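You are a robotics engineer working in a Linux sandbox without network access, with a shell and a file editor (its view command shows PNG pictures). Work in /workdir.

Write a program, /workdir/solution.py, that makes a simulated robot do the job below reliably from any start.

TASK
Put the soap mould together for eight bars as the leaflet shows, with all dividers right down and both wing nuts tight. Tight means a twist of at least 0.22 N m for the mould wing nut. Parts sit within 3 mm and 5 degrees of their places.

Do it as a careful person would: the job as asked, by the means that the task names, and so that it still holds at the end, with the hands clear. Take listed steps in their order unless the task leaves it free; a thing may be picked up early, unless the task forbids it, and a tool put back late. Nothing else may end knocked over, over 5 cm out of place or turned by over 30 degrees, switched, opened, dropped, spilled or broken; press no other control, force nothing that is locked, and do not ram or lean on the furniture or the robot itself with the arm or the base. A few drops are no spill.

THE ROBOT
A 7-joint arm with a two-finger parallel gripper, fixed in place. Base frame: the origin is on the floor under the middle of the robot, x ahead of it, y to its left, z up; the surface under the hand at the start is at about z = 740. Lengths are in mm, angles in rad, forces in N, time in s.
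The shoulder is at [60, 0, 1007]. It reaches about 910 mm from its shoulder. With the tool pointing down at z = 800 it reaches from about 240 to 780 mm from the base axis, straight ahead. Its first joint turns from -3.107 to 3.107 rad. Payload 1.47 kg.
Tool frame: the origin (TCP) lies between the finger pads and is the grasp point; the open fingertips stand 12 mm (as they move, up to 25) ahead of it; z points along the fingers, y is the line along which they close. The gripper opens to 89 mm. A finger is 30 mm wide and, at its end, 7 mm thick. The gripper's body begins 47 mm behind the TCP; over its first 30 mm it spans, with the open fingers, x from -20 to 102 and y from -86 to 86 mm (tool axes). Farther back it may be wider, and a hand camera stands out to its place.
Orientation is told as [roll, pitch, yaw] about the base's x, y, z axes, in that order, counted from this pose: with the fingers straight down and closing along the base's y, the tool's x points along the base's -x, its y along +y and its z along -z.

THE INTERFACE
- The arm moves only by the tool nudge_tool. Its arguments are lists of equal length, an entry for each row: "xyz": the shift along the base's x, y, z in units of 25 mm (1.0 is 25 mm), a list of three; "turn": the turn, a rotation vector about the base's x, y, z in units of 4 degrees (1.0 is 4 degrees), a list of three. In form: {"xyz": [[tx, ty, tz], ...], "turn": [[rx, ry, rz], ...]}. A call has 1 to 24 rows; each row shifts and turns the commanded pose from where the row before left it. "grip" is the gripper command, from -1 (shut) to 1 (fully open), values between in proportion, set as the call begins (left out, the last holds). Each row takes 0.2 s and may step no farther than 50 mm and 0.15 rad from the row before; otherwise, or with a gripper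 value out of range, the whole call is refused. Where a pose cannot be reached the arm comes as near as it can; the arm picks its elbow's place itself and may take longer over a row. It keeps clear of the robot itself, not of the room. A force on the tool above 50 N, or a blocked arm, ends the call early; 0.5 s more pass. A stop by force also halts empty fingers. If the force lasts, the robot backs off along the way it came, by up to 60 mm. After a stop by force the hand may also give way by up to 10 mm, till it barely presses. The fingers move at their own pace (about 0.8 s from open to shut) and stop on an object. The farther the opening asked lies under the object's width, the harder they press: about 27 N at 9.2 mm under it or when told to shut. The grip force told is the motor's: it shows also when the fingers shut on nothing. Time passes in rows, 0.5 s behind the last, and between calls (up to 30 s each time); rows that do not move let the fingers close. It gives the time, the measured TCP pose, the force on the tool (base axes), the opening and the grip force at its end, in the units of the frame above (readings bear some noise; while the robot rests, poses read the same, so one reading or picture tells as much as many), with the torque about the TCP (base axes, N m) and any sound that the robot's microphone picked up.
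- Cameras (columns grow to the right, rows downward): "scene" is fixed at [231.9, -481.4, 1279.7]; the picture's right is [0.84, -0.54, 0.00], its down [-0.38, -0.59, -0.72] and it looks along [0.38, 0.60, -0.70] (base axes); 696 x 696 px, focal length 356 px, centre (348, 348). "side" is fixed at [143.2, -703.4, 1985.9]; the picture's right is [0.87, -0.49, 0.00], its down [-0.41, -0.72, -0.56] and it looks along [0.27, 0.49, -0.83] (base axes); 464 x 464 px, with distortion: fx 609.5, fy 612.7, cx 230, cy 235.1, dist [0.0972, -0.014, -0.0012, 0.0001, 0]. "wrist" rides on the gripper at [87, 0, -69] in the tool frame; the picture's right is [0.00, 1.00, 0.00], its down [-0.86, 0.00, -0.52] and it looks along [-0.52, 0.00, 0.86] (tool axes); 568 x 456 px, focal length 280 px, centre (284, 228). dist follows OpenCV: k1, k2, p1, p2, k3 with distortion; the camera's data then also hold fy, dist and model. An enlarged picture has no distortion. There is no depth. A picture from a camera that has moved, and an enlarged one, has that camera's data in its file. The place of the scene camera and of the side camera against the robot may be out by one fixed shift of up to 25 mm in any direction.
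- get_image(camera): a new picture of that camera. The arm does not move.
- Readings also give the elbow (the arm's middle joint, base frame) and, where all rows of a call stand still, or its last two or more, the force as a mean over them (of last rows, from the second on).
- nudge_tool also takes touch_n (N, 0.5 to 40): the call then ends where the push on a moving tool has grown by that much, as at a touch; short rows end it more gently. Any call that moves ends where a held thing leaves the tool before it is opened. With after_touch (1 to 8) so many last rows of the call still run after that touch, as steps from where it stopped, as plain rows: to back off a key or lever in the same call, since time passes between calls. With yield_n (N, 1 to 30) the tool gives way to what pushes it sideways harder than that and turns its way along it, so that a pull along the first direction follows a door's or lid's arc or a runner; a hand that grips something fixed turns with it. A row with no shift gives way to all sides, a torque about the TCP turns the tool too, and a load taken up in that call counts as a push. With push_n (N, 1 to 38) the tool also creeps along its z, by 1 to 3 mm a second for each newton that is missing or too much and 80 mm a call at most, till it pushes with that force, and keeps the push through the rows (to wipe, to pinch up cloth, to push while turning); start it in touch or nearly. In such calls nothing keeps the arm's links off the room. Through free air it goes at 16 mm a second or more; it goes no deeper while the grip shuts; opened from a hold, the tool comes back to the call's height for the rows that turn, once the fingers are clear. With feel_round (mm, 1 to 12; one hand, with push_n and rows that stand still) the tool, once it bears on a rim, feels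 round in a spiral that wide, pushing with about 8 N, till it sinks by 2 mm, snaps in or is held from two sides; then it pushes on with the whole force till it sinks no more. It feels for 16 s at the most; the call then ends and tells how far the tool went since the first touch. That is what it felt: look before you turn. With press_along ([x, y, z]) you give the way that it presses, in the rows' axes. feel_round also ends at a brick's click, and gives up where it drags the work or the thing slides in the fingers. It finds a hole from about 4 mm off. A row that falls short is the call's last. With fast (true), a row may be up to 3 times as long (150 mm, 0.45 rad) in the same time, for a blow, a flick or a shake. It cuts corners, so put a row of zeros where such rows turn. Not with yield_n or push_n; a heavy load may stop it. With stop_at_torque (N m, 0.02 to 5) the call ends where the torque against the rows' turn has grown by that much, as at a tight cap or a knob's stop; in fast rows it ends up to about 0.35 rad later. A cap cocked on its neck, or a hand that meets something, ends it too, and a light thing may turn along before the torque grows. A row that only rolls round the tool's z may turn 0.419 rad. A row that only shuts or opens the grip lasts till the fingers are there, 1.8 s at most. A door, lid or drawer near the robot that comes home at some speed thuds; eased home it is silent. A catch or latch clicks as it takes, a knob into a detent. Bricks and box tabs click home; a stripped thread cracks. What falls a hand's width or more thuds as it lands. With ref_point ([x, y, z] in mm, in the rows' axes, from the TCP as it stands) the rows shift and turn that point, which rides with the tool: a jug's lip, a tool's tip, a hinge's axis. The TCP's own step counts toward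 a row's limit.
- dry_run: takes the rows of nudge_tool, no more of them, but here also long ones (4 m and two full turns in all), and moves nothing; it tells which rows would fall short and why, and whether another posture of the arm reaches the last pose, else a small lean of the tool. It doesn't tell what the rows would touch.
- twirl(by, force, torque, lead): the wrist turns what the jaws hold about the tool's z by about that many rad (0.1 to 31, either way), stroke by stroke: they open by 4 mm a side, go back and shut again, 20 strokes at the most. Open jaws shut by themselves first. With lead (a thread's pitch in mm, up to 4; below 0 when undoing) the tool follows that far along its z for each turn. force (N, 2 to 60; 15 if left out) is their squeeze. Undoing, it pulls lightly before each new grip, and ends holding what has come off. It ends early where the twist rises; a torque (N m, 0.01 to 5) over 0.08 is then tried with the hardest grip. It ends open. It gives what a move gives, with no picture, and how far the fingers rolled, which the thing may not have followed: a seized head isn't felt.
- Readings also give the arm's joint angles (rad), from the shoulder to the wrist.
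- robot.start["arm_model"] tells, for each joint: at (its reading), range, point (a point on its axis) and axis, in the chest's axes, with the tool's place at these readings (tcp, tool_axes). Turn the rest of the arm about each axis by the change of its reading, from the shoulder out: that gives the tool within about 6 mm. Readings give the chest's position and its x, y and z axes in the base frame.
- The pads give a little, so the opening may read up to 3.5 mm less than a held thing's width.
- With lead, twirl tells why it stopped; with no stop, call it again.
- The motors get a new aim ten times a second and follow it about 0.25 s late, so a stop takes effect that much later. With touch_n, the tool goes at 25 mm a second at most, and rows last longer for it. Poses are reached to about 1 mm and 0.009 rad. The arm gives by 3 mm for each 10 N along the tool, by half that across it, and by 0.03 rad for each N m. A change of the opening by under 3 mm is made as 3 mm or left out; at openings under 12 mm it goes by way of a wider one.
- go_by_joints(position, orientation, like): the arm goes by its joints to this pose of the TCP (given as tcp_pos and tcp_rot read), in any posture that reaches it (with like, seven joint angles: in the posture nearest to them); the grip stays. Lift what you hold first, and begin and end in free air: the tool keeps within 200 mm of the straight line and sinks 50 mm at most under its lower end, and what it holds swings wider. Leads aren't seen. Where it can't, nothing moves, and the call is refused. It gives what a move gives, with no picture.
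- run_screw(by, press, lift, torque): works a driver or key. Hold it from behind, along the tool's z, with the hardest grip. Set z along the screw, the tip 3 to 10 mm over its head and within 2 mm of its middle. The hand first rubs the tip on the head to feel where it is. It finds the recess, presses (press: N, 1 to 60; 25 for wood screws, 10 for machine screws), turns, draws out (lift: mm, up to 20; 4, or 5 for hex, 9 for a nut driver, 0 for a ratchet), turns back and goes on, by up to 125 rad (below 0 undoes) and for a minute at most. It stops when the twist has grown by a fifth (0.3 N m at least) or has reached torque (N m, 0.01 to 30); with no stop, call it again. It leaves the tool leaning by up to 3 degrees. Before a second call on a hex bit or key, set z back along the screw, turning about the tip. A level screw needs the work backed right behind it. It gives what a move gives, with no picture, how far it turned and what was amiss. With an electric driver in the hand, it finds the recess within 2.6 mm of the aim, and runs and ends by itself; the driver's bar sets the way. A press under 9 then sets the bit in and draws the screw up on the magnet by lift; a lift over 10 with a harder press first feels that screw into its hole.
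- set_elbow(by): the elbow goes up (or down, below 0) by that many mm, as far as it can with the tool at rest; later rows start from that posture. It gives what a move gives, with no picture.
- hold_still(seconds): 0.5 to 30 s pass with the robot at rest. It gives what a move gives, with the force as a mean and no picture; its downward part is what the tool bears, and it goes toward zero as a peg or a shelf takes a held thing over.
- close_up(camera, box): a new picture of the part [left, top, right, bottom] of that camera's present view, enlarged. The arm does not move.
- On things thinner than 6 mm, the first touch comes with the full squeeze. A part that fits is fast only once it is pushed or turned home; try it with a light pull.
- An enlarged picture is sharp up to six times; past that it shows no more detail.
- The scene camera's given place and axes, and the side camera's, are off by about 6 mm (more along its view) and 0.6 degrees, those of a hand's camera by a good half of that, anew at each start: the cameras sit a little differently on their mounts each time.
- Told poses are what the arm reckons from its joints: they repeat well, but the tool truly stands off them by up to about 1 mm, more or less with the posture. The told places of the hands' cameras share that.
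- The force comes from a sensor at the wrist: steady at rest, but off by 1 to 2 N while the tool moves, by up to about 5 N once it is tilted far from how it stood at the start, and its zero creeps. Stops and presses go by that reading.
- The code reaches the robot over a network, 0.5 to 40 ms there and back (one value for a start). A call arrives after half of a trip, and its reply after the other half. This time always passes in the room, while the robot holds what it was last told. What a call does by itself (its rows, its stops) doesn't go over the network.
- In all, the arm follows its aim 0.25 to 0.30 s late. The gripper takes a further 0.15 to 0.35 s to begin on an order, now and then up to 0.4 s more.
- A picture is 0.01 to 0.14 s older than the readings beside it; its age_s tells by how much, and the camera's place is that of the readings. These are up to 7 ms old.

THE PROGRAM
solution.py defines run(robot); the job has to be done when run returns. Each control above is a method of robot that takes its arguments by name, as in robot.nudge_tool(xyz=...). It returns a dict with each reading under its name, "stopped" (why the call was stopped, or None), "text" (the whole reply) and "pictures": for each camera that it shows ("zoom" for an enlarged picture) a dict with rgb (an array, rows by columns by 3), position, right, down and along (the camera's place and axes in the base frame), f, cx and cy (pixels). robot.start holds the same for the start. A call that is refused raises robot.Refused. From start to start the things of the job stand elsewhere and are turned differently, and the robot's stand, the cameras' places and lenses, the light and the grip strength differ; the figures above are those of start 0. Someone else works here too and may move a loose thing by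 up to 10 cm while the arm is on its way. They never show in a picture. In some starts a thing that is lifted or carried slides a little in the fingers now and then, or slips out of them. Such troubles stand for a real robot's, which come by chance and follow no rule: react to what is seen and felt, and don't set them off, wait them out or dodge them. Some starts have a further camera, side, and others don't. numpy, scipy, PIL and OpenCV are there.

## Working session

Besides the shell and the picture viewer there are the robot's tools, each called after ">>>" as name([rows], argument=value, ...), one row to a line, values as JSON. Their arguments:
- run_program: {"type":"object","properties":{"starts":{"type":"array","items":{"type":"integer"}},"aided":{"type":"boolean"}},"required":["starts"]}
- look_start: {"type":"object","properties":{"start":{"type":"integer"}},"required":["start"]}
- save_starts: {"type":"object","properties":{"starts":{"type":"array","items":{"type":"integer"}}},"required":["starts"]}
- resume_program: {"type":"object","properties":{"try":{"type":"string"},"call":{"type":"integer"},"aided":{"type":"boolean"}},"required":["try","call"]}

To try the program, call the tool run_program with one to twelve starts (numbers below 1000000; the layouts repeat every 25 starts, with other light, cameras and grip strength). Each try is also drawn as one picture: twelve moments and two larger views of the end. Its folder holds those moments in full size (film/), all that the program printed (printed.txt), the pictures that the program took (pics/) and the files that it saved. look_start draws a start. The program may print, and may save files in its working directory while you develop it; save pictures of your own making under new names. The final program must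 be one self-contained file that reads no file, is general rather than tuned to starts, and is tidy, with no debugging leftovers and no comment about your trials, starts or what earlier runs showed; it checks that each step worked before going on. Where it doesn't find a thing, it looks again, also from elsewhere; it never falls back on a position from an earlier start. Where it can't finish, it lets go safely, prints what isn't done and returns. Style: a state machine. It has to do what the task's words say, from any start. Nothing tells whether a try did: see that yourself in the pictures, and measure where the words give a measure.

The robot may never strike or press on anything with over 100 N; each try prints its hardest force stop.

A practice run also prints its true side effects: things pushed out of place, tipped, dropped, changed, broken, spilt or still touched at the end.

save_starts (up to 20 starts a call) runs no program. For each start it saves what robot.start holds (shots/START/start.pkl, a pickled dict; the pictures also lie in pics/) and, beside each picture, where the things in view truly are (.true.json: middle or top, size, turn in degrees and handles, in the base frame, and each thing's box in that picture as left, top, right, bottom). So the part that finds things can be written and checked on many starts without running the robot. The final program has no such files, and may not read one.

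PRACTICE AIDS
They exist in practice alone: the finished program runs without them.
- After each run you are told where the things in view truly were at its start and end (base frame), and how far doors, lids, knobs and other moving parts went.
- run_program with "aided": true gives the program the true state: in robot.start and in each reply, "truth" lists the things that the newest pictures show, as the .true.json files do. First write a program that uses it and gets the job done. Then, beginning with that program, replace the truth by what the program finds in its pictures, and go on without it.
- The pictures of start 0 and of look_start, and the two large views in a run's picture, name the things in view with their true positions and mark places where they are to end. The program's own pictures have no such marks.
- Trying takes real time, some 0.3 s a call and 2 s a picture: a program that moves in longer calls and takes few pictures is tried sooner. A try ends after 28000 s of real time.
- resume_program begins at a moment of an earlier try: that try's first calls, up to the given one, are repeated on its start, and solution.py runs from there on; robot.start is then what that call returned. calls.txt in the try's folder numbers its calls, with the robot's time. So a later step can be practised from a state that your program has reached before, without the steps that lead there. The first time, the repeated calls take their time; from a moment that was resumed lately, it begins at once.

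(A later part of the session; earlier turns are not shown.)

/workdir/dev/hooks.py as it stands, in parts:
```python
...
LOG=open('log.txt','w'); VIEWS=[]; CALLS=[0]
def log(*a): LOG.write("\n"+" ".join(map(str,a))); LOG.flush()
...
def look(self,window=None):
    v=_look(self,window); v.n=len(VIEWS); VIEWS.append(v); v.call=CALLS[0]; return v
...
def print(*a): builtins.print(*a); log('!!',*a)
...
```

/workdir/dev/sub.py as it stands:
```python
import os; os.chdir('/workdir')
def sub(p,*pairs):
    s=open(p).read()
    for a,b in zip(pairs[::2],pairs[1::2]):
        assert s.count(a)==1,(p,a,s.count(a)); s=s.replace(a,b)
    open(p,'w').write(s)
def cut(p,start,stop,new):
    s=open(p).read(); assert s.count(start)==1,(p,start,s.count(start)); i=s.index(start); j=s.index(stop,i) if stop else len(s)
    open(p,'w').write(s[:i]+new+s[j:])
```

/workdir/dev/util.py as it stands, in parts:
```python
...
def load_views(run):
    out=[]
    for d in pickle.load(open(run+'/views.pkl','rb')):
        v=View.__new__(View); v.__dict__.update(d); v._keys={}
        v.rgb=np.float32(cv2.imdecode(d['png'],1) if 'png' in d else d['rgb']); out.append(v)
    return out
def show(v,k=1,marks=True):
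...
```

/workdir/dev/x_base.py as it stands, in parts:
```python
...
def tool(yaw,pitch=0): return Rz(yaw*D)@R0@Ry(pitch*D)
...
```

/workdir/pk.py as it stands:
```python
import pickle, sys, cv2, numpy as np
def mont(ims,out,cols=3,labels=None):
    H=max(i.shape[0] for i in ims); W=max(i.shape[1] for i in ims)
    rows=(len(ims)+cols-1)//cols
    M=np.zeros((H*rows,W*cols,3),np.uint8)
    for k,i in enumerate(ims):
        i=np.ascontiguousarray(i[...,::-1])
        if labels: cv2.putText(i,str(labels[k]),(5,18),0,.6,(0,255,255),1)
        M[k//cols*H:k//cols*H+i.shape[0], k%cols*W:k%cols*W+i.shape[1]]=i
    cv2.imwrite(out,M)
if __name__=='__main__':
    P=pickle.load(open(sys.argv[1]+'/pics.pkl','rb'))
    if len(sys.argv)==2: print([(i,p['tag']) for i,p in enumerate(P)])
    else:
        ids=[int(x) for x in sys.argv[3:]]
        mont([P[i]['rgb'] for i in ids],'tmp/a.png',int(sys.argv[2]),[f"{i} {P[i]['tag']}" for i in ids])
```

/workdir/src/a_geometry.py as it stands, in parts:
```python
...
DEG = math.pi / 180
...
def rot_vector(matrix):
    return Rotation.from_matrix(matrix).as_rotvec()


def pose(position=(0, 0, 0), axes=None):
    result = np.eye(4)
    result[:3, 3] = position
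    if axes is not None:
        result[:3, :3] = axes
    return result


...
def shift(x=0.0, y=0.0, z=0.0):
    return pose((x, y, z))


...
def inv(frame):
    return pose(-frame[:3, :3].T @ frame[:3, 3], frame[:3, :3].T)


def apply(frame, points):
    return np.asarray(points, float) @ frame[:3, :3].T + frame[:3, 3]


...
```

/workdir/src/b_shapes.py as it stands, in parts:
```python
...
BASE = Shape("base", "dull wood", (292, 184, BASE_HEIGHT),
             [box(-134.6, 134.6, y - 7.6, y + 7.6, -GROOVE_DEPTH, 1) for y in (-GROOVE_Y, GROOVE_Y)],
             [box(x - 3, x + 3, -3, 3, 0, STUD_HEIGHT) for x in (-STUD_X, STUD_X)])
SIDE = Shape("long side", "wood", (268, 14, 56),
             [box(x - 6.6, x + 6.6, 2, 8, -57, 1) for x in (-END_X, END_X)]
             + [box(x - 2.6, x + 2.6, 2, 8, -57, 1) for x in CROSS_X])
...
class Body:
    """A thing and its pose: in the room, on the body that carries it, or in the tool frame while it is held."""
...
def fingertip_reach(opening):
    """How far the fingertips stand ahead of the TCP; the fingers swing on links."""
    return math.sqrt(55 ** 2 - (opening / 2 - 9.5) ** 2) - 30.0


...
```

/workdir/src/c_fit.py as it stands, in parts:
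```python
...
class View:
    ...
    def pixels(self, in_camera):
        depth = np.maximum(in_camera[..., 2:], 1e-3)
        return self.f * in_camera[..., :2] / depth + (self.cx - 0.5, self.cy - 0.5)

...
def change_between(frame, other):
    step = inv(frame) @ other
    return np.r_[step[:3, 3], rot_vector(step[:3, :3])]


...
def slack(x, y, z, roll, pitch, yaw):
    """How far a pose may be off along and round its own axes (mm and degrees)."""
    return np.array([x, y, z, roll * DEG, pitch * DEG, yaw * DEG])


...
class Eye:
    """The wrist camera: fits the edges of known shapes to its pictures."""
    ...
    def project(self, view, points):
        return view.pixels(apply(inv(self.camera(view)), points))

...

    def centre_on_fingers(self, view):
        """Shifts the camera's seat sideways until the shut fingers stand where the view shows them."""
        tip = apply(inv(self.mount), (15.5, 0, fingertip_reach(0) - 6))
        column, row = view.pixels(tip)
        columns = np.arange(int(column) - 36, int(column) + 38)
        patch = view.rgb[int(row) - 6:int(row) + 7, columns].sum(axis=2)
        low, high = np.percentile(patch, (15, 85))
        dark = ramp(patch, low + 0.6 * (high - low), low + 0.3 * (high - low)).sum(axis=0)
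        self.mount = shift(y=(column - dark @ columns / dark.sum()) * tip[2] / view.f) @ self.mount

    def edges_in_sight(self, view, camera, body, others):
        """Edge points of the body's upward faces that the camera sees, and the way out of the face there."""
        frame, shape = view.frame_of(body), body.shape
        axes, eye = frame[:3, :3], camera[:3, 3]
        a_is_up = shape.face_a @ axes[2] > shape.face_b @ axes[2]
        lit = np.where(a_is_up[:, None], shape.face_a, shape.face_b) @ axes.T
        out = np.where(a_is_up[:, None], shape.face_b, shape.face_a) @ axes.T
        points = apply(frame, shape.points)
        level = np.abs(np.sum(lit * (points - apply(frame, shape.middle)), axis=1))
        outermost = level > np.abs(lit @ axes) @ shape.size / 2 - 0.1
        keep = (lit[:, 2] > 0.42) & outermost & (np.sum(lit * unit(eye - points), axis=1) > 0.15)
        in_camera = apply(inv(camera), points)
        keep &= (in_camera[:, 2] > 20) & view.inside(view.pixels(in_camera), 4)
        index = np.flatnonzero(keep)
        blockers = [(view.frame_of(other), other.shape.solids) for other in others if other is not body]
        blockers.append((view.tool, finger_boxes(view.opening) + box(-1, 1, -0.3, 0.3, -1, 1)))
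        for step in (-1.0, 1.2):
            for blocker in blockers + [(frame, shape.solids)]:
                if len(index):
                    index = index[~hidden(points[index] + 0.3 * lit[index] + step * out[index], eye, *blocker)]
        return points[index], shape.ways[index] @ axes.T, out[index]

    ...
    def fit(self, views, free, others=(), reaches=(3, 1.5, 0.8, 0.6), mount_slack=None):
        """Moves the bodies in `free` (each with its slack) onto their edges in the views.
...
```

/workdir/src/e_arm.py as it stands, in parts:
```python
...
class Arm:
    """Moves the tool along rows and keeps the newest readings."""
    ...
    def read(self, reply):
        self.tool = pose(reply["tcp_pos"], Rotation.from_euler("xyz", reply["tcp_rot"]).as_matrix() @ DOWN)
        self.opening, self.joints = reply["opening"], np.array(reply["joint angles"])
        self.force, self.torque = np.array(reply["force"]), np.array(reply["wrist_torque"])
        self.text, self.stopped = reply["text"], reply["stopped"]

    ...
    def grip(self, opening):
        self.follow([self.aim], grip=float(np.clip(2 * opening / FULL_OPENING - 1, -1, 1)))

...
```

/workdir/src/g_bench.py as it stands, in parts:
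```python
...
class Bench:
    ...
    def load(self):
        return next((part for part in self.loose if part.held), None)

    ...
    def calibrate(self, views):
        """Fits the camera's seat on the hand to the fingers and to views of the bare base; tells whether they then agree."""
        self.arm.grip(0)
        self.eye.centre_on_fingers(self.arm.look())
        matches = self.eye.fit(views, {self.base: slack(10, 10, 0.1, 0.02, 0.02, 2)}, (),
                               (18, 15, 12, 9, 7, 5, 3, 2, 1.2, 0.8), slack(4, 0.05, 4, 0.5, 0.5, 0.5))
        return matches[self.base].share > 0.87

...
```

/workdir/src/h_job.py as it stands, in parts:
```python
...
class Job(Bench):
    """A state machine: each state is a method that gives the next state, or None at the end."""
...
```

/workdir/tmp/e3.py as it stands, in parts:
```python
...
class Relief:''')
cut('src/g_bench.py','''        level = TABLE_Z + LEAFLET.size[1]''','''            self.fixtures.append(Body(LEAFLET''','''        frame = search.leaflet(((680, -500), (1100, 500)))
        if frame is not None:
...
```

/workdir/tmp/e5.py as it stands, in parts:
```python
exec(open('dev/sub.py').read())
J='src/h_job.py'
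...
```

View /workdir/tmp/a.png

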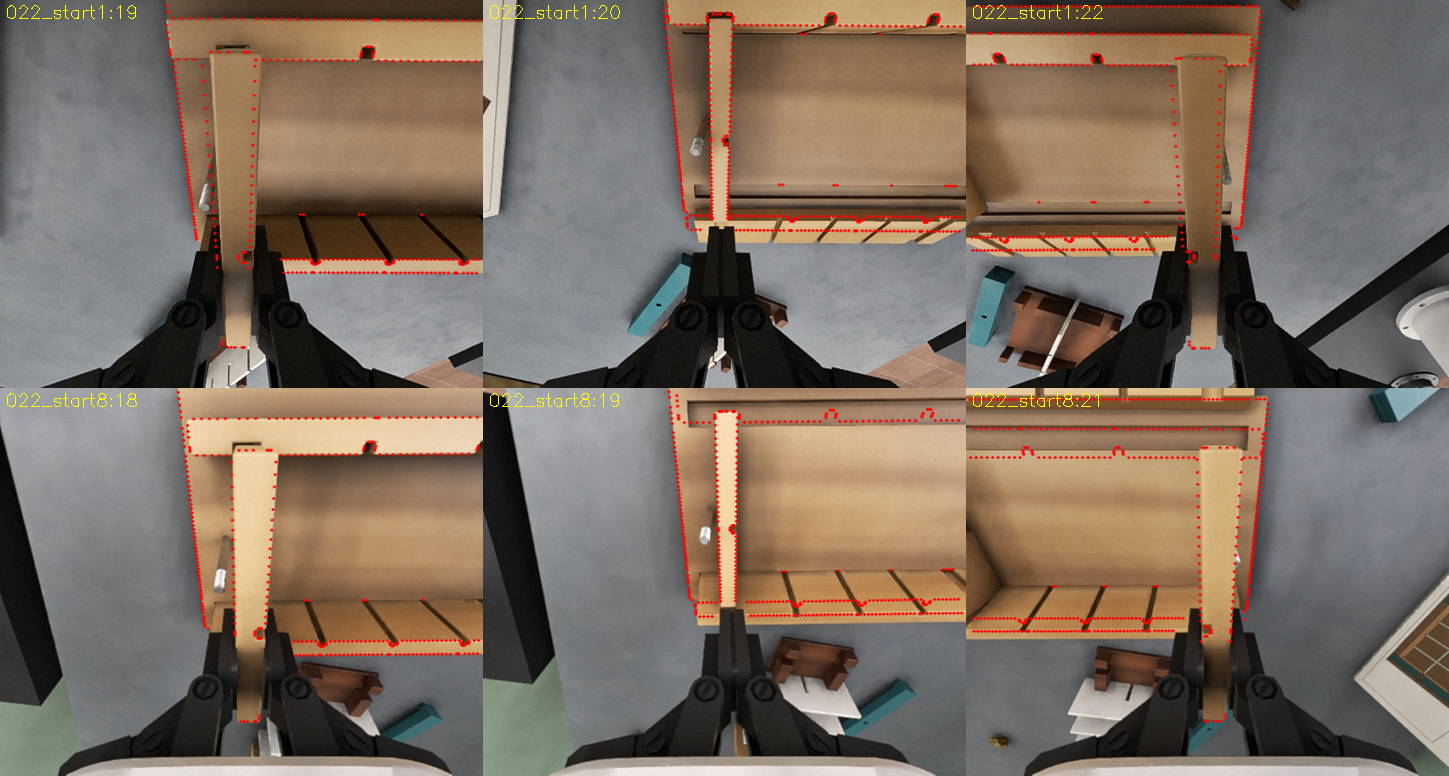

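```bash
cd /workdir && cat > dev/t22.py <<'E'
exec(open('/workdir/dev/util.py').read())
ims=[]
for s in (0,1,3,6,7,8,10,11):
    A=load_views('runs/021_start%d'%s); B=load_views('runs/022_start%d'%s)
    ma=A[9].mount; mb=B[12].mount
    st=pickle.load(open('shots/%d/start.pkl'%s,'rb')); arm=Arm(type('R',(),{'start':st})); e0=Eye(st['pictures']['wrist'],arm.tool); m0=e0.mount.copy()
    e0.centre_on_fingers(B[9])
    f=lambda m:(lambda d:np.r_[d[:3,3],rot_vector(d[:3,:3])/DEG])(m@inv(m0))
    print(s,'old',f(ma),'new',f(mb),'fingers %.2f'%f(e0.mount)[1])
    im=show(B[9],1,False); c=e0.project(B[9],apply(B[9].tool,[(15.5,y,fingertip_reach(0)-6) for y in (-7,0,7)])); 
    im=cv2.resize(im,None,fx=3,fy=3,interpolation=cv2.INTER_CUBIC)
    for u in c: cv2.circle(im,tuple(np.int32(3*(u+.5))),2,(255,0,0),-1)
    u=np.int32(3*c[1]); ims.append(im[u[1]-60:u[1]+160,u[0]-130:u[0]+130])
mont(ims,'tmp/a.png',4,['']*8)
E
python3 dev/t22.py
```

```text
0 old [1.73 2.29 1.19 0.22 0.05 0.04] new [1.75 3.82 1.18 0.34 0.05 0.02] fingers 3.90
1 old [ 0.28  0.    2.44  0.04  0.21 -0.21] new [ 0.38  1.69  2.55  0.16  0.22 -0.13] fingers 1.79
3 old [ 0.68  0.13 -3.32 -0.15 -0.12 -0.21] new [ 0.64  0.18 -3.3  -0.13 -0.11 -0.17] fingers 0.19
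6 old [-0.07 -3.37 -6.01  0.33  0.25  0.55] new [ 0.1  -3.63 -5.75  0.32  0.23  0.52] fingers -3.63
7 old [ 4.1  -2.41 -0.78 -0.14 -0.   -0.25] new [ 4.32 -4.72 -0.63 -0.39 -0.09 -0.35] fingers -4.83
8 old [ 2.7  -2.36 -5.45 -0.03  0.28  0.27] new [ 2.82 -3.04 -5.4  -0.06  0.31  0.17] fingers -3.08
10 old [-0.36  0.52  4.82  0.17  0.39 -0.09] new [-0.35  0.08  4.8   0.1   0.34 -0.12] fingers 0.05
11 old [-3.65 -1.7  -4.33  0.22 -0.38  0.09] new [-3.68 -2.08 -4.31  0.19 -0.34  0.07] fingers -2.10
```

View /workdir/tmp/a.png

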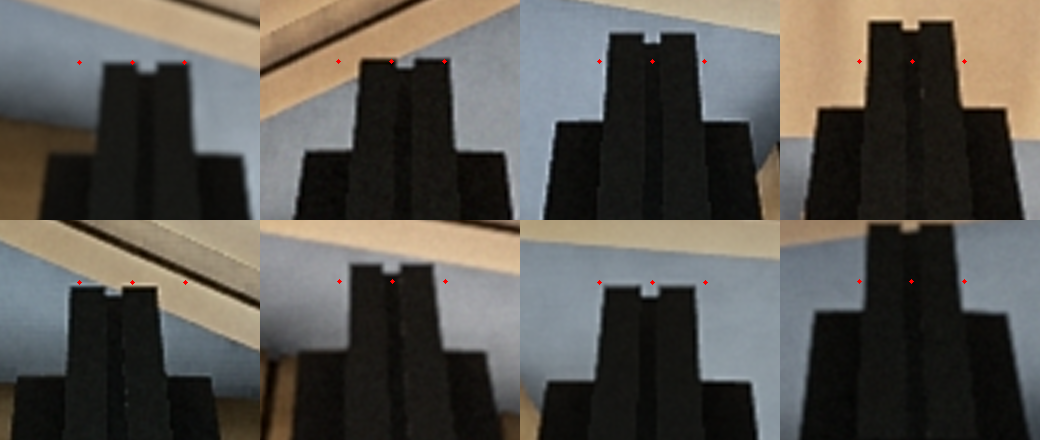

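```bash
cd /workdir && cat > tmp/e6.py <<'E'
exec(open('dev/sub.py').read())
cut('src/c_fit.py','    def centre_on_fingers','    def edges_in_sight','''    def centre_on_fingers(self, view):
        """Shifts the camera's seat sideways until the shut fingers stand where the view shows them, between like edges."""
        tip = apply(inv(self.mount), (15.5, 0, fingertip_reach(0) - 5))
        column, row = view.pixels(tip)
        left = int(column) - 40
        patch = np.log(cv2.GaussianBlur(view.rgb.sum(axis=2), (0, 0), 0.8) + 60)[int(row) - 8:int(row) + 20, left:left + 81]
        steps = np.gradient(patch, axis=1)
        mirrored = sum(np.convolve(np.maximum(step, 0), np.maximum(-step, 0)) for step in steps)
        best = 70 + int(mirrored[70:91].argmax())
        before, at, after = mirrored[best - 1:best + 2]
        middle = left + (best + 0.5 * (before - after) / min(before - 2 * at + after, -1e-9)) / 2
        self.mount = shift(y=np.clip((column - middle) * tip[2] / view.f, -0.8, 0.8)) @ self.mount

''')
cut('src/g_bench.py','''        self.arm.grip(0)
        self.eye.centre''','''        return matches[self.base].share > 0.87''','''        free = {self.base: slack(10, 10, 0.1, 0.02, 0.02, 2)}
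        self.eye.fit(views, free, (), (18, 15, 12, 9, 7, 5, 3, 2, 1.2), slack(4, 4, 4, 0.5, 0.5, 0.5))
        self.arm.grip(0)
        self.eye.centre_on_fingers(self.arm.look())
        matches = self.eye.fit(views, free, (), (2, 1.2, 0.8), slack(4, 0.05, 4, 0.5, 0.5, 0.5))
''')
E
python3 tmp/e6.py && cat > dev/t22.py <<'E'
exec(open('/workdir/dev/util.py').read())
ims=[]
for s in (0,1,3,6,7,8,10,11):
    A=load_views('runs/021_start%d'%s); B=load_views('runs/022_start%d'%s)
    ma=A[9].mount
    st=pickle.load(open('shots/%d/start.pkl'%s,'rb')); arm=Arm(type('R',(),{'start':st})); e0=Eye(st['pictures']['wrist'],arm.tool); m0=e0.mount.copy()
    f=lambda m:(lambda d:np.r_[d[:3,3],rot_vector(d[:3,:3])/DEG])(m@inv(m0))
    base=Body(BASE,B[0].bodies[0][1] if B[0].bodies[0][0]=='base' else B[8].bodies[0][1]); free={base:slack(10,10,.1,.02,.02,2)}
    m=e0.fit(B[:9],free,(),(18, 15, 12, 9, 7, 5, 3, 2, 1.2), slack(4, 4, 4, 0.5, 0.5, 0.5)); m1=e0.mount
    e0.centre_on_fingers(B[9]); m2=e0.mount
    mm=e0.fit(B[:9],free,(),(2,1.2,.8), slack(4, .05, 4, 0.5, 0.5, 0.5))
    print(s,'old',f(ma)[[1,3,5]],'first',f(m1)[[1,3,5]],'fingers %.2f'%f(m2)[1],'last',f(e0.mount)[[1,3,5]],'%.2f %.2f'%(m[base].share,mm[base].share))
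    im=show(B[9],1,False); c=e0.project(B[9],apply(B[9].tool,[(15.5,y,fingertip_reach(0)-6) for y in (-7,0,7)])); 
    im=cv2.resize(im,None,fx=3,fy=3,interpolation=cv2.INTER_CUBIC)
    for u in c: cv2.circle(im,tuple(np.int32(3*(u+.5))),2,(255,0,0),-1)
    u=np.int32(3*c[1]); ims.append(im[u[1]-60:u[1]+100,u[0]-130:u[0]+130])
mont(ims,'tmp/a.png',4,['']*8)
E
python3 dev/t22.py
```

```text
0 old [2.29 0.22 0.04] first [ 2.45  0.23 -0.03] fingers 2.15 last [ 2.17  0.21 -0.05] 1.00 1.00
1 old [ 0.    0.04 -0.21] first [-0.07  0.02 -0.23] fingers 0.09 last [ 0.08  0.03 -0.22] 1.00 1.00
3 old [ 0.13 -0.15 -0.21] first [ 0.04 -0.13 -0.18] fingers 0.15 last [ 0.15 -0.13 -0.17] 0.98 0.98
6 old [-3.37  0.33  0.55] first [-3.61  0.32  0.52] fingers -3.74 last [-3.73  0.31  0.51] 1.00 1.00
7 old [-2.41 -0.14 -0.25] first [-2.31 -0.18 -0.2 ] fingers -2.53 last [-2.52 -0.19 -0.21] 1.00 1.00
8 old [-2.36 -0.03  0.27] first [-2.35 -0.01  0.19] fingers -3.15 last [-3.12 -0.08  0.16] 0.98 0.98
10 old [ 0.52  0.17 -0.09] first [ 0.43  0.13 -0.1 ] fingers 0.50 last [ 0.5   0.13 -0.1 ] 1.00 1.00
11 old [-1.7   0.22  0.09] first [-1.7   0.22  0.08] fingers -2.02 last [-2.    0.2   0.07] 1.00 1.00
```

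View /workdir/tmp/a.png

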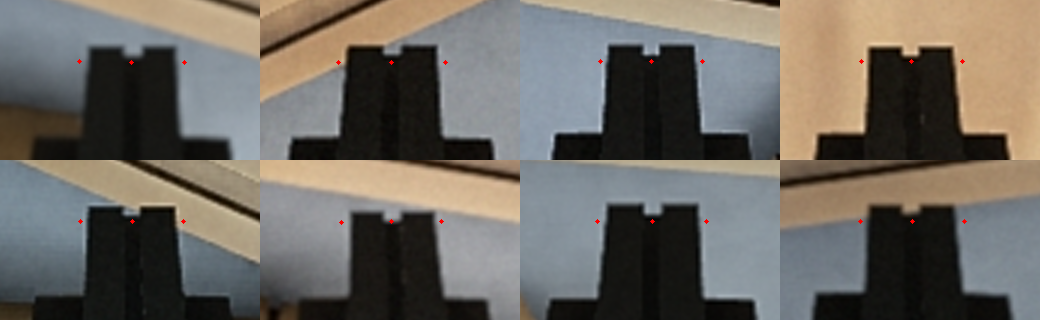

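```bash
cd /workdir && sed -i 's/view.f, -0.8, 0.8))/view.f, -1.5, 1.5))/' src/c_fit.py && ls runs/022_start8/*.pkl | tr '\n' ' ' && cat > dev/x11.py <<'E'
RESUME='/workdir/runs/022_start8/ck_106_carry.pkl'
_f2=Arm.follow; ON=[0]
def f2(self,*a,**k):
    r=_f2(self,*a,**k)
    if ON[0]:
        v=self.look(); J=ON[0]; out=[]
        for s in J.seats[:2]:
            b=Body(SIDE,s.part.frame); J.eye.quiet=1
            m=J.eye.fit([v],{b:slack(1,4,.3,.1,.05,1)},[x for x in J.things+[J.load] if x and x is not s.part],(5,3,1.5,.8))[b]; J.eye.quiet=0
            d=change_between(J.base.pose@s.pose,b.pose); out.append('%d/%d x%.1f y%.1f yaw%.2f'%(m.found,m.seen,d[0],d[1],d[5]/DEG))
        LOG.write(' v%d %s'%(v.n,' | '.join(out)))
        if J.load: LOG.write(' held %s'%(change_between(J.base.pose@J.plan.seat.pose,self.tool@J.load.pose)*[1,1,1,57.3,57.3,57.3])[[0,1,2,4,5]])
    return r
Arm.follow=f2
_t=Job.touch_off
def touch_off(self): ON[0]=self; return _t(self)
Job.touch_off=touch_off
Job.choose=lambda self:None
E
./mk dev/x11.py
```

```text
runs/022_start8/ck_106_carry.pkl runs/022_start8/ck_147_choose.pkl runs/022_start8/ck_156_carry.pkl runs/022_start8/ck_172_recover.pkl runs/022_start8/ck_190_choose.pkl runs/022_start8/ck_199_carry.pkl runs/022_start8/ck_216_recover.pkl runs/022_start8/ck_235_choose.pkl runs/022_start8/ck_244_carry.pkl runs/022_start8/ck_262_recover.pkl runs/022_start8/ck_280_choose.pkl runs/022_start8/ck_289_carry.pkl runs/022_start8/ck_307_recover.pkl runs/022_start8/ck_325_choose.pkl runs/022_start8/ck_334_carry.pkl runs/022_start8/ck_353_recover.pkl runs/022_start8/ck_35_choose.pkl runs/022_start8/ck_371_choose.pkl runs/022_start8/ck_380_carry.pkl runs/022_start8/ck_397_recover.pkl runs/022_start8/ck_416_choose.pkl runs/022_start8/ck_425_carry.pkl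 runs/022_start8/ck_43_carry.pkl runs/022_start8/ck_67_choose.pkl runs/022_start8/ck_75_carry.pkl runs/022_start8/ck_98_choose.pkl runs/022_start8/views.pkl 
```

>>> resume_program(try="022_start8", call=106)

```text
start 8: the program ran to its end; ended at 237 s after 58 calls; force stops 0; side effects: none; picture: runs/023_start8/film.png
truly, at the start (base frame, mm): soap mould base middle [484.0, 200.0, 786.0], turned -167.0 degrees; long mould side middle [402.0, 368.0, 768.0], turned -175.0 degrees; long mould side middle [585.0, 532.0, 774.0], turned 90.0 degrees; short mould end middle [535.0, 13.0, 771.0], turned -180.0 degrees; short mould end middle [535.0, -163.0, 771.0], turned 0.0 degrees; long divider middle [535.0, 532.0, 771.0], turned -90.0 degrees; cross divider middle [535.0, -31.0, 771.0], turned 0.0 degrees; cross divider middle [535.0, -75.0, 771.0], turned 0.0 degrees; cross divider middle [535.0, -119.0, 771.0], turned 0.0 degrees; teal clamp bar middle [740.0, 408.0, 750.0], turned 56.0 degrees; teal clamp bar middle [664.0, -96.0, 750.0], turned 73.0 degrees; mould wing nut middle [319.0, -240.0, 748.0], turned -46.0 degrees; mould wing nut middle [731.0, -261.0, 748.0], turned -88.0 degrees
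truly, at the end (base frame, mm): soap mould base middle [485.0, 200.0, 786.0], turned -167.0 degrees; long mould side middle [470.0, 265.0, 783.0], turned -167.0 degrees; long mould side middle [500.0, 135.0, 783.0], turned 13.0 degrees; short mould end middle [380.0, 176.0, 786.0], turned -77.0 degrees; short mould end middle [535.0, -163.0, 771.0], turned 0.0 degrees; long divider middle [535.0, 532.0, 771.0], turned -90.0 degrees; cross divider middle [535.0, -31.0, 771.0], turned 0.0 degrees; cross divider middle [535.0, -75.0, 771.0], turned 0.0 degrees; cross divider middle [535.0, -119.0, 771.0], turned 0.0 degrees; teal clamp bar middle [740.0, 408.0, 750.0], turned 56.0 degrees; teal clamp bar middle [664.0, -96.0, 750.0], turned 73.0 degrees; mould wing nut middle [319.0, -240.0, 748.0], turned -46.0 degrees; mould wing nut middle [731.0, -261.0, 748.0], turned -88.0 degrees
```

```bash
cd /workdir; W=230 ./lg runs/023_start8 | grep -v '^ fit' | sed -e 's/touch=2.5 stop_=0.14/dip/' -e 's/ M [-0-9. ]* o[0-9.]*//' | head -50
```

```text
== carry #106
 #107 n24 p 344.8 96.3 923.2 F 0.5 -0.1 -0.6 
 #108 n9 p 383.9 155.3 923.6 F 0.4 0.3 -0.7 e 0.2 0.5 -0.1
 #109 n2 p 383.5 154.9 888.8 F 0.3 -0.2 -0.7 e -0.2 0.1 -0.9
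== touch_off #110
 #111 n6 touch=3 p 394.3 155.8 871.0 F 0.5 -0.1 -0.5 e 0.4 0.2 -0.4 v1 102/105 x-0.7 y-0.1 yaw0.03 | 122/123 x0.8 y0.6 yaw-0.01 held [-0.08 9.73 63.61 -0.08 -0.02]
 #113 n4 touch=3 p 394.0 155.7 861.9 F 0.3 -0.1 -0.6 e 0.2 0.1 -0.5 v2 99/101 x-0.8 y-0.1 yaw-0.01 | 117/117 x0.9 y0.6 yaw-0.05 held [-0.06 9.45 54.51 -0.08 -0.02]
 #115 n10 touch=6 p 394.1 156.0 857.5 F 0.0 -0.2 0.6 TOUCH10: e 0.3 0.4 -0.0 v3 97/97 x-0.8 y-0.3 yaw-0.02 | 115/115 x0.9 y0.6 yaw-0.04 held [-0.34 9.63 50.11 -0.08 -0.02]
 #117 n2 p 394.4 156.1 857.5 F -0.8 -0.9 3.9 e 0.6 0.5 2.0 v4 97/98 x-0.7 y-0.2 yaw-0.01 | 116/116 x0.8 y0.6 yaw-0.06 held [-0.37 9.95 50.11 -0.08 -0.02]
 #119 n2 p 394.4 156.0 860.5 F 0.4 -0.2 -0.8 e 0.6 0.4 -0.5 v5 99/100 x-0.7 y-0.1 yaw-0.05 | 117/118 x0.8 y0.5 yaw0.06 held [-0.26 9.91 53.03 0 -0.02]
 #121 n3 p 385.2 153.5 861.3 F 0.4 -0.2 -0.7 e -0.0 -0.1 0.3 v6 86/86 x-0.9 y-0.2 yaw-0.04 | 109/109 x0.9 y0.5 yaw-0.01 held [0.1 0.38 53.8 0 -0.02]
== enter #123
 #124 n1 p 386.3 152.9 860.2 F 0.3 0.1 -0.7 e 0.5 0.6 0.0 v8 86/88 x-0.8 y0.1 yaw-0.02 | 107/108 x0.9 y0.2 yaw0.00 held [1.37 1.12 52.54 0 -0.03]
 #126 n10 dip p 385.7 154.0 858.7 F -0.5 -0.4 0.9 e 0.4 -0.3 0.4 v9 84/86 x-0.8 y0.3 yaw-0.02 | 108/108 x0.6 y0.2 yaw0.12 held [0.03 0.76 50.1 -2.46 0.07]
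 #128 n7 touch=3 p 385.1 158.5 858.0 F -0.7 -0.5 -0.6 e 0.7 0.5 -0.3 v10 75/82 x0.9 y-1.7 yaw-0.05 | 108/108 x1.0 y0.0 yaw-0.10 held [-4.49 1.17 49.37 -2.58 0.13]
 #130 n1 p 385.1 158.4 857.9 F -0.7 -0.2 -0.5 e 0.7 0.4 -0.4 v11 75/82 x1.0 y-1.6 yaw-0.02 | 108/108 x0.7 y0.2 yaw-0.01 held [-4.39 1.15 49.27 -2.58 0.13]
 #132 n10 dip p 385.0 155.8 854.3 F -1.2 -0.3 -0.4 e 0.1 -0.2 -0.4 v12 82/82 x-0.8 y-0.8 yaw0.05 | 100/100 x0.7 y0.6 yaw0.09 held [-1.79 0.55 46.47 -0.46 -0.09]
== sink #133
 #134 n3 touch=6 p 385.6 153.4 854.4 F -0.6 -0.1 -1.1 e 0.3 -0.6 -0.3 v13 82/82 x-0.6 y0.3 yaw0.12 | 99/100 x0.7 y-0.4 yaw0.03 held [0.72 0.61 46.76 0.06 -0.09]
 #136 n17 touch=5 p 384.8 154.2 819.7 F 0.3 -0.1 -0.5 e -0.5 0.2 -1.0 v14 63/64 x-0.6 y-0.1 yaw0.14 | 42/44 x0.2 y1.1 yaw0.10 held [-0.3 0.16 12.02 -0.06 -0.21]
 #138 n1 p 385.4 153.5 818.7 F -0.2 0.3 -0.5 e 0.1 -0.5 -1.0 v15 70/72 x-0.7 y0.1 yaw0.06 | 46/53 x0.5 y0.2 yaw0.32
 #140 n1 grip=-0.41 p 385.4 153.5 818.8 F 0.2 0.2 0.0 e 0.1 -0.5 -0.9 v16 72/72 x-0.6 y0.0 yaw0.08 | 54/58 x0.2 y0.6 yaw0.45
 #142 n6 p 385.8 154.5 874.3 F 0.5 -0.2 0.1 e 0.5 -0.1 -0.4 v17 107/110 x-0.8 y0.5 yaw-0.01 | 124/130 x0.3 y0.0 yaw0.32
== press_home #143
 #144 n1 p 384.8 154.7 899.7 F 0.0 0.0 0.3 e -0.5 0.1 0.0 v18 117/123 x-0.9 y0.4 yaw0.02 | 144/149 x0.7 y-0.5 yaw0.25
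 #146 n1 grip=-1.0 p 384.9 154.8 899.7 F 0.5 0.1 -0.2 e -0.4 0.2 0.0 v19 119/123 x-0.9 y0.6 yaw-0.02 | 149/149 x0.5 y-0.3 yaw0.22
 #148 n8 touch=4 p 371.8 213.7 890.5 F 0.2 -0.1 0.0 e 0.1 0.9 -0.6 v20 145/145 x-0.7 y0.6 yaw0.09 | 127/127 x0.4 y-0.5 yaw0.26
 #150 n21 touch=6 p 372.5 213.3 835.1 F 0.1 -1.0 3.2 TOUCH21: e 0.8 0.5 0.0 v21 110/110 x-0.8 y0.1 yaw0.05 | 33/33 x0.5 y0.4 yaw0.15
 #152 n4 touch=6 p 372.4 213.1 835.1 F 0.2 0.2 0.1 TOUCH4: e 0.7 0.3 0.0 v22 108/110 x-0.8 y0.0 yaw0.12 | 30/33 x0.5 y0.5 yaw0.15
 #154 n6 p 372.0 212.6 891.1 F 0.4 0.1 0.0 e 0.3 -0.2 -0.0 v23 143/145 x-0.7 y0.5 yaw0.04 | 125/125 x0.3 y-0.1 yaw0.29
 #156 n10 touch=4 p 388.2 137.8 890.7 F 0.1 0.0 0.0 e -0.8 0.4 -0.4 v24 67/70 x-0.7 y0.7 yaw-0.01 | 146/147 x0.5 y-0.6 yaw0.29
 #158 n21 touch=6 p 389.7 138.4 835.2 F 0.5 0.3 0.3 TOUCH21: e 0.7 1.0 -0.0 v25 40/40 x-0.6 y-0.1 yaw0.11 | 91/91 x0.9 y0.4 yaw0.51
 #160 n4 touch=6 p 389.4 138.2 835.2 F 0.0 0.2 0.7 TOUCH4: e 0.4 0.8 -0.0 v26 37/40 x-0.7 y-0.0 yaw0.08 | 91/91 x1.0 y0.3 yaw0.38
 #162 n6 p 388.9 138.0 890.9 F 0.3 0.2 -0.1 e -0.1 0.6 -0.2 v27 64/70 x-0.9 y0.6 yaw-0.04 | 145/146 x0.6 y-0.5 yaw0.25
== choose #164
a long side [-0.75 0.16 -0.02 | 0.08 -0.01 -0.03]
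a long side [0.53 0.06 0.03 | -0.13 0.01 0.18]
a short end [0.21 0.55 -0.01 | -0.00 0.00 -0.05]
cpu 2.4186522889999997
```

```bash
cd /workdir && ls && wc -l src/*.py dev/*.py && cat mk lg sv && cat dev/x0.py dev/hooks.py
```

```text
__pycache__
dev
lg
mk
mont.py
pics
pk.py
runs
shots
show_truth.py
solution.py
src
src_bak1
src_bak2
start0
sv
tmp
    96 src/a_geometry.py
   146 src/b_shapes.py
   280 src/c_fit.py
   174 src/d_find.py
    87 src/d_nut.py
   235 src/e_arm.py
   258 src/f_plan.py
    79 src/f_plan_nut.py
   228 src/g_bench.py
   619 src/h_job.py
   108 dev/hooks.py
     9 dev/sub.py
    11 dev/t1.py
    38 dev/t10.py
    15 dev/t11.py
     9 dev/t12.py
    29 dev/t13.py
    12 dev/t14.py
    10 dev/t15.py
     8 dev/t16.py
    14 dev/t17.py
    10 dev/t18.py
    11 dev/t19.py
     8 dev/t2.py
    10 dev/t20.py
    12 dev/t21.py
    17 dev/t22.py
    13 dev/t3.py
    33 dev/t4.py
    12 dev/t5.py
    12 dev/t6.py
    14 dev/t7.py
    18 dev/t8.py
     9 dev/t9.py
    51 dev/util.py
     1 dev/x0.py
    19 dev/x1.py
    10 dev/x10.py
    18 dev/x11.py
    30 dev/x2.py
    23 dev/x3.py
    26 dev/x4.py
     5 dev/x5.py
    25 dev/x6.py
    17 dev/x7.py
    16 dev/x8.py
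    15 dev/x9.py
    73 dev/x_base.py
  2973 total
#!/bin/sh
cd /workdir; cat src/[a-y]_*.py dev/hooks.py "$@" > solution.py; python3 -m py_compile solution.py
#!/bin/sh
# lg RUN [from-pattern] : compact log
sed -e 's/stopped in row \([0-9]*\): the force on the tool changed.*/TOUCH\1/' -e "s/{'touch_n': /{t/" -e 's/  */ /g' -e 's/\[ /[/g' -e 's/ \]/]/g' -e 's/-0\. /0 /g' -e 's/ 0\. / 0 /g' $1/log.txt | cut -c1-${W:-260}
#!/usr/bin/env python3
# sv cols scale run:view ...
exec(open('/workdir/dev/util.py').read())
ims=[];C={}
for a in sys.argv[3:]:
    r,i=a.split(':'); r=glob.glob('/workdir/runs/'+r)[0]
    if i=='end':
        im=cv2.imread(r+'/film.png')[600:,640:,::-1]; ims.append(im); continue
    if r not in C: C[r]=load_views(r)
    ims.append(show(C[r][int(i.rstrip('n'))],float(sys.argv[2]),not i.endswith('n')))
mont(ims,'/workdir/tmp/a.png',int(sys.argv[1]),sys.argv[3:])


# ======== dev hooks
import pickle, traceback, time
np.set_printoptions(precision=2, suppress=True, linewidth=200)
LOG=open('log.txt','w'); VIEWS=[]; CALLS=[0]
def log(*a): LOG.write("\n"+" ".join(map(str,a))); LOG.flush()
G0=0
def desc(T):
    r=Rotation.from_matrix(T[:3,:3]).as_euler('xyz')/DEG
    return '[%.2f %.2f %.2f | %.2f %.2f %.2f]'%(*T[:3,3],*r)
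class Spy:
    def __init__(s,robot): s.r=robot; s.start=robot.start; s.Refused=robot.Refused; s.truth=robot.start.get('truth'); s.all={}; s.note(robot.start)
    def note(s,r):
        if r.get('truth'):
            s.truth=r['truth']
            for t in r['truth']: s.all[(t['name'],tuple(t['centre']))]=t
    def __getattr__(s,n):
        if n.startswith('__'): raise AttributeError(n)
        f=getattr(s.r,n)
        def g(**k):
            CALLS[0]+=1; r=f(**k); s.note(r)
            if 'tcp_pos' in r:
                o=' '.join('%s=%s'%(a[:5],round(b,2) if isinstance(b,float) else b) for a,b in k.items() if a not in('xyz','turn','like','position','orientation'))
                st=r['stopped'] or ''; st='TOUCH'+st.split()[3] if 'force on the tool changed' in st else 'TORQ'+st.split()[3] if 'torque grew' in st else st
                LOG.write('\n #%d %s%s %s p %.1f %.1f %.1f F %.1f %.1f %.1f M %.2f %.2f %.2f o%.1f %s'%(CALLS[0],n[0],len(k.get('xyz',[])) or '',o,*r['tcp_pos'],*r['force'],*r['wrist_torque'],r['opening'],st)+' '.join(l for l in r['text'].split('\n') if 'ound' in l or 'short' in l))
            return r
        return g
_follow=Arm.follow
def follow(self,*a,**k):
    r=_follow(self,*a,**k); LOG.write(' e %.1f %.1f %.1f'%tuple((self.tool-self.aim)[:3,3])); return r
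Arm.follow=follow
_look=Arm.look
def look(self,window=None):
    v=_look(self,window); v.n=len(VIEWS); VIEWS.append(v); v.call=CALLS[0]; return v
Arm.look=look
_fit=Eye.fit
def fit(self,views,free,others=(),*a,**k):
    before={b:b.pose.copy() for b in free}
    m=_fit(self,views,free,others,*a,**k)
    if not getattr(self,'quiet',0):
        log('  fit v%s'%[v.n for v in views],'; '.join('%s%s %d/%d e%d d%s'%(ab(b.shape),'*' if b.held else '',m[b].found,m[b].seen,m[b].ends,change_between(before[b],b.pose)*[1,1,1,57.3,57.3,57.3]) for b in free if free[b].max()>1e-5))
        for v in views: v.bodies=[(b.shape.name,v.frame_of(b).copy()) for b in list(free)]; v.mount=self.mount.copy()
    return m
Eye.fit=fit
def ab(sh): return ''.join(w[0] for w in sh.name.split()).upper()
_best=Eye.best_fit
def best_fit(self,views,body,*a):
    self.quiet=1; b=body.pose.copy(); m=_best(self,views,body,*a); self.quiet=0
    log('  best v%s'%[v.n for v in views],ab(body.shape),'%d/%d e%d'%(m.found,m.seen,m.ends),desc(body.pose),'d%s'%(change_between(b,body.pose)*[1,1,1,57.3,57.3,57.3]))
    for v in views: v.bodies=[(body.shape.name,v.frame_of(body).copy())]; v.mount=self.mount.copy()
    return m
Eye.best_fit=best_fit
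_rect=Search.rectangles
def rect(self,shape,att,area):
    r=_rect(self,shape,att,area); log('  rect',ab(shape),'%.2f'%r[0][0],desc(r[0][1])); return r
Search.rectangles=rect
import builtins,warnings; warnings.simplefilter('ignore')
def print(*a): builtins.print(*a); log('!!',*a)
SH={'long mould side':SIDE,'short mould end':END,'long divider':LONG_DIVIDER,'cross divider':CROSS_DIVIDER,'teal clamp bar':BAR}
for _n in ('fit','search',):
    def _mk(f,n):
        def g(self,nut,*a):
            self.depth=getattr(self,'depth',0)+1; r=f(self,nut,*a); self.depth-=1
            if not self.depth:
                log('  nut',n,[v.n for v in self.views],'%.2f'%r,desc(nut.pose),'held' if nut.held else '')
                for v in self.views: v.bodies=[('wing nut',v.frame_of(nut).copy())]; v.mount=self.eye.mount.copy()
            return r
        return g
    setattr(NutOutline,_n,_mk(getattr(NutOutline,_n),_n))
G=globals()
class Pk(pickle.Pickler):
    def persistent_id(s,o):
        if isinstance(o,Spy): return 'ROBOT'
        if isinstance(o,(Shape,Body,type)):
            for k,v in G.items():
                if v is o and (not isinstance(o,type) or o.__module__==Spy.__module__): return k
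class Un(pickle.Unpickler):
    def persistent_load(s,k): return s.robot if k=='ROBOT' else G[k]
STATES=[]
def wrap_states():
    import inspect,re
    src=open(__file__).read() if '__file__' in G else open('solution.py').read()
    names=set(re.findall(r'(?:return|else|state =|state,) self\.(\w+)(?![\w(.\[])',src))
    for name,f in list(vars(Job).items()):
        if callable(f) and name in names:
            def mk(f,name):
                def g(self):
                    log('==',name,'#%d'%CALLS[0],*([ab(self.plan.part.shape),'c%.1f'%self.plan.grasp.cost,'seat' if self.plan.seat else desc(self.plan.rest[-1])] if name=='approach' else []))
                    if name in CK: Pk(open('ck_%d_%s.pkl'%(CALLS[0],name),'wb')).dump(self)
                    return f(self)
                g.__name__=name
                return g
            setattr(Job,name,mk(f,name))
CK=('choose','study_nut','screw','carry_nut','search','recover','carry'); RESUME=None
def dump():
    def small(v):
        d={k:x for k,x in vars(v).items() if k not in('_keys','rgb')}; d['png']=cv2.imencode('.png',np.clip(v.rgb,0,255).astype(np.uint8))[1]; return d
    pickle.dump([small(v) for v in VIEWS],open('views.pkl','wb'))
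def run(robot):
    wrap_states(); t0=time.process_time()
    if RESUME:
        u=Un(open(RESUME,'rb')); u.robot=Spy(robot); job=u.load(); n,st=RESUME.split('ck_')[-1][:-4].split('_',1); CALLS[0]=int(n); job.survey=getattr(job,st)
    else: job=Job(Spy(robot))
    try: job.run()
    except Exception: log(traceback.format_exc()); print(traceback.format_exc()[-400:])
    for s in job.seats:
        if s.part: log(s.name,desc(inv(s.pose)@s.part.pose))
    log('cpu',time.process_time()-t0); dump()
```

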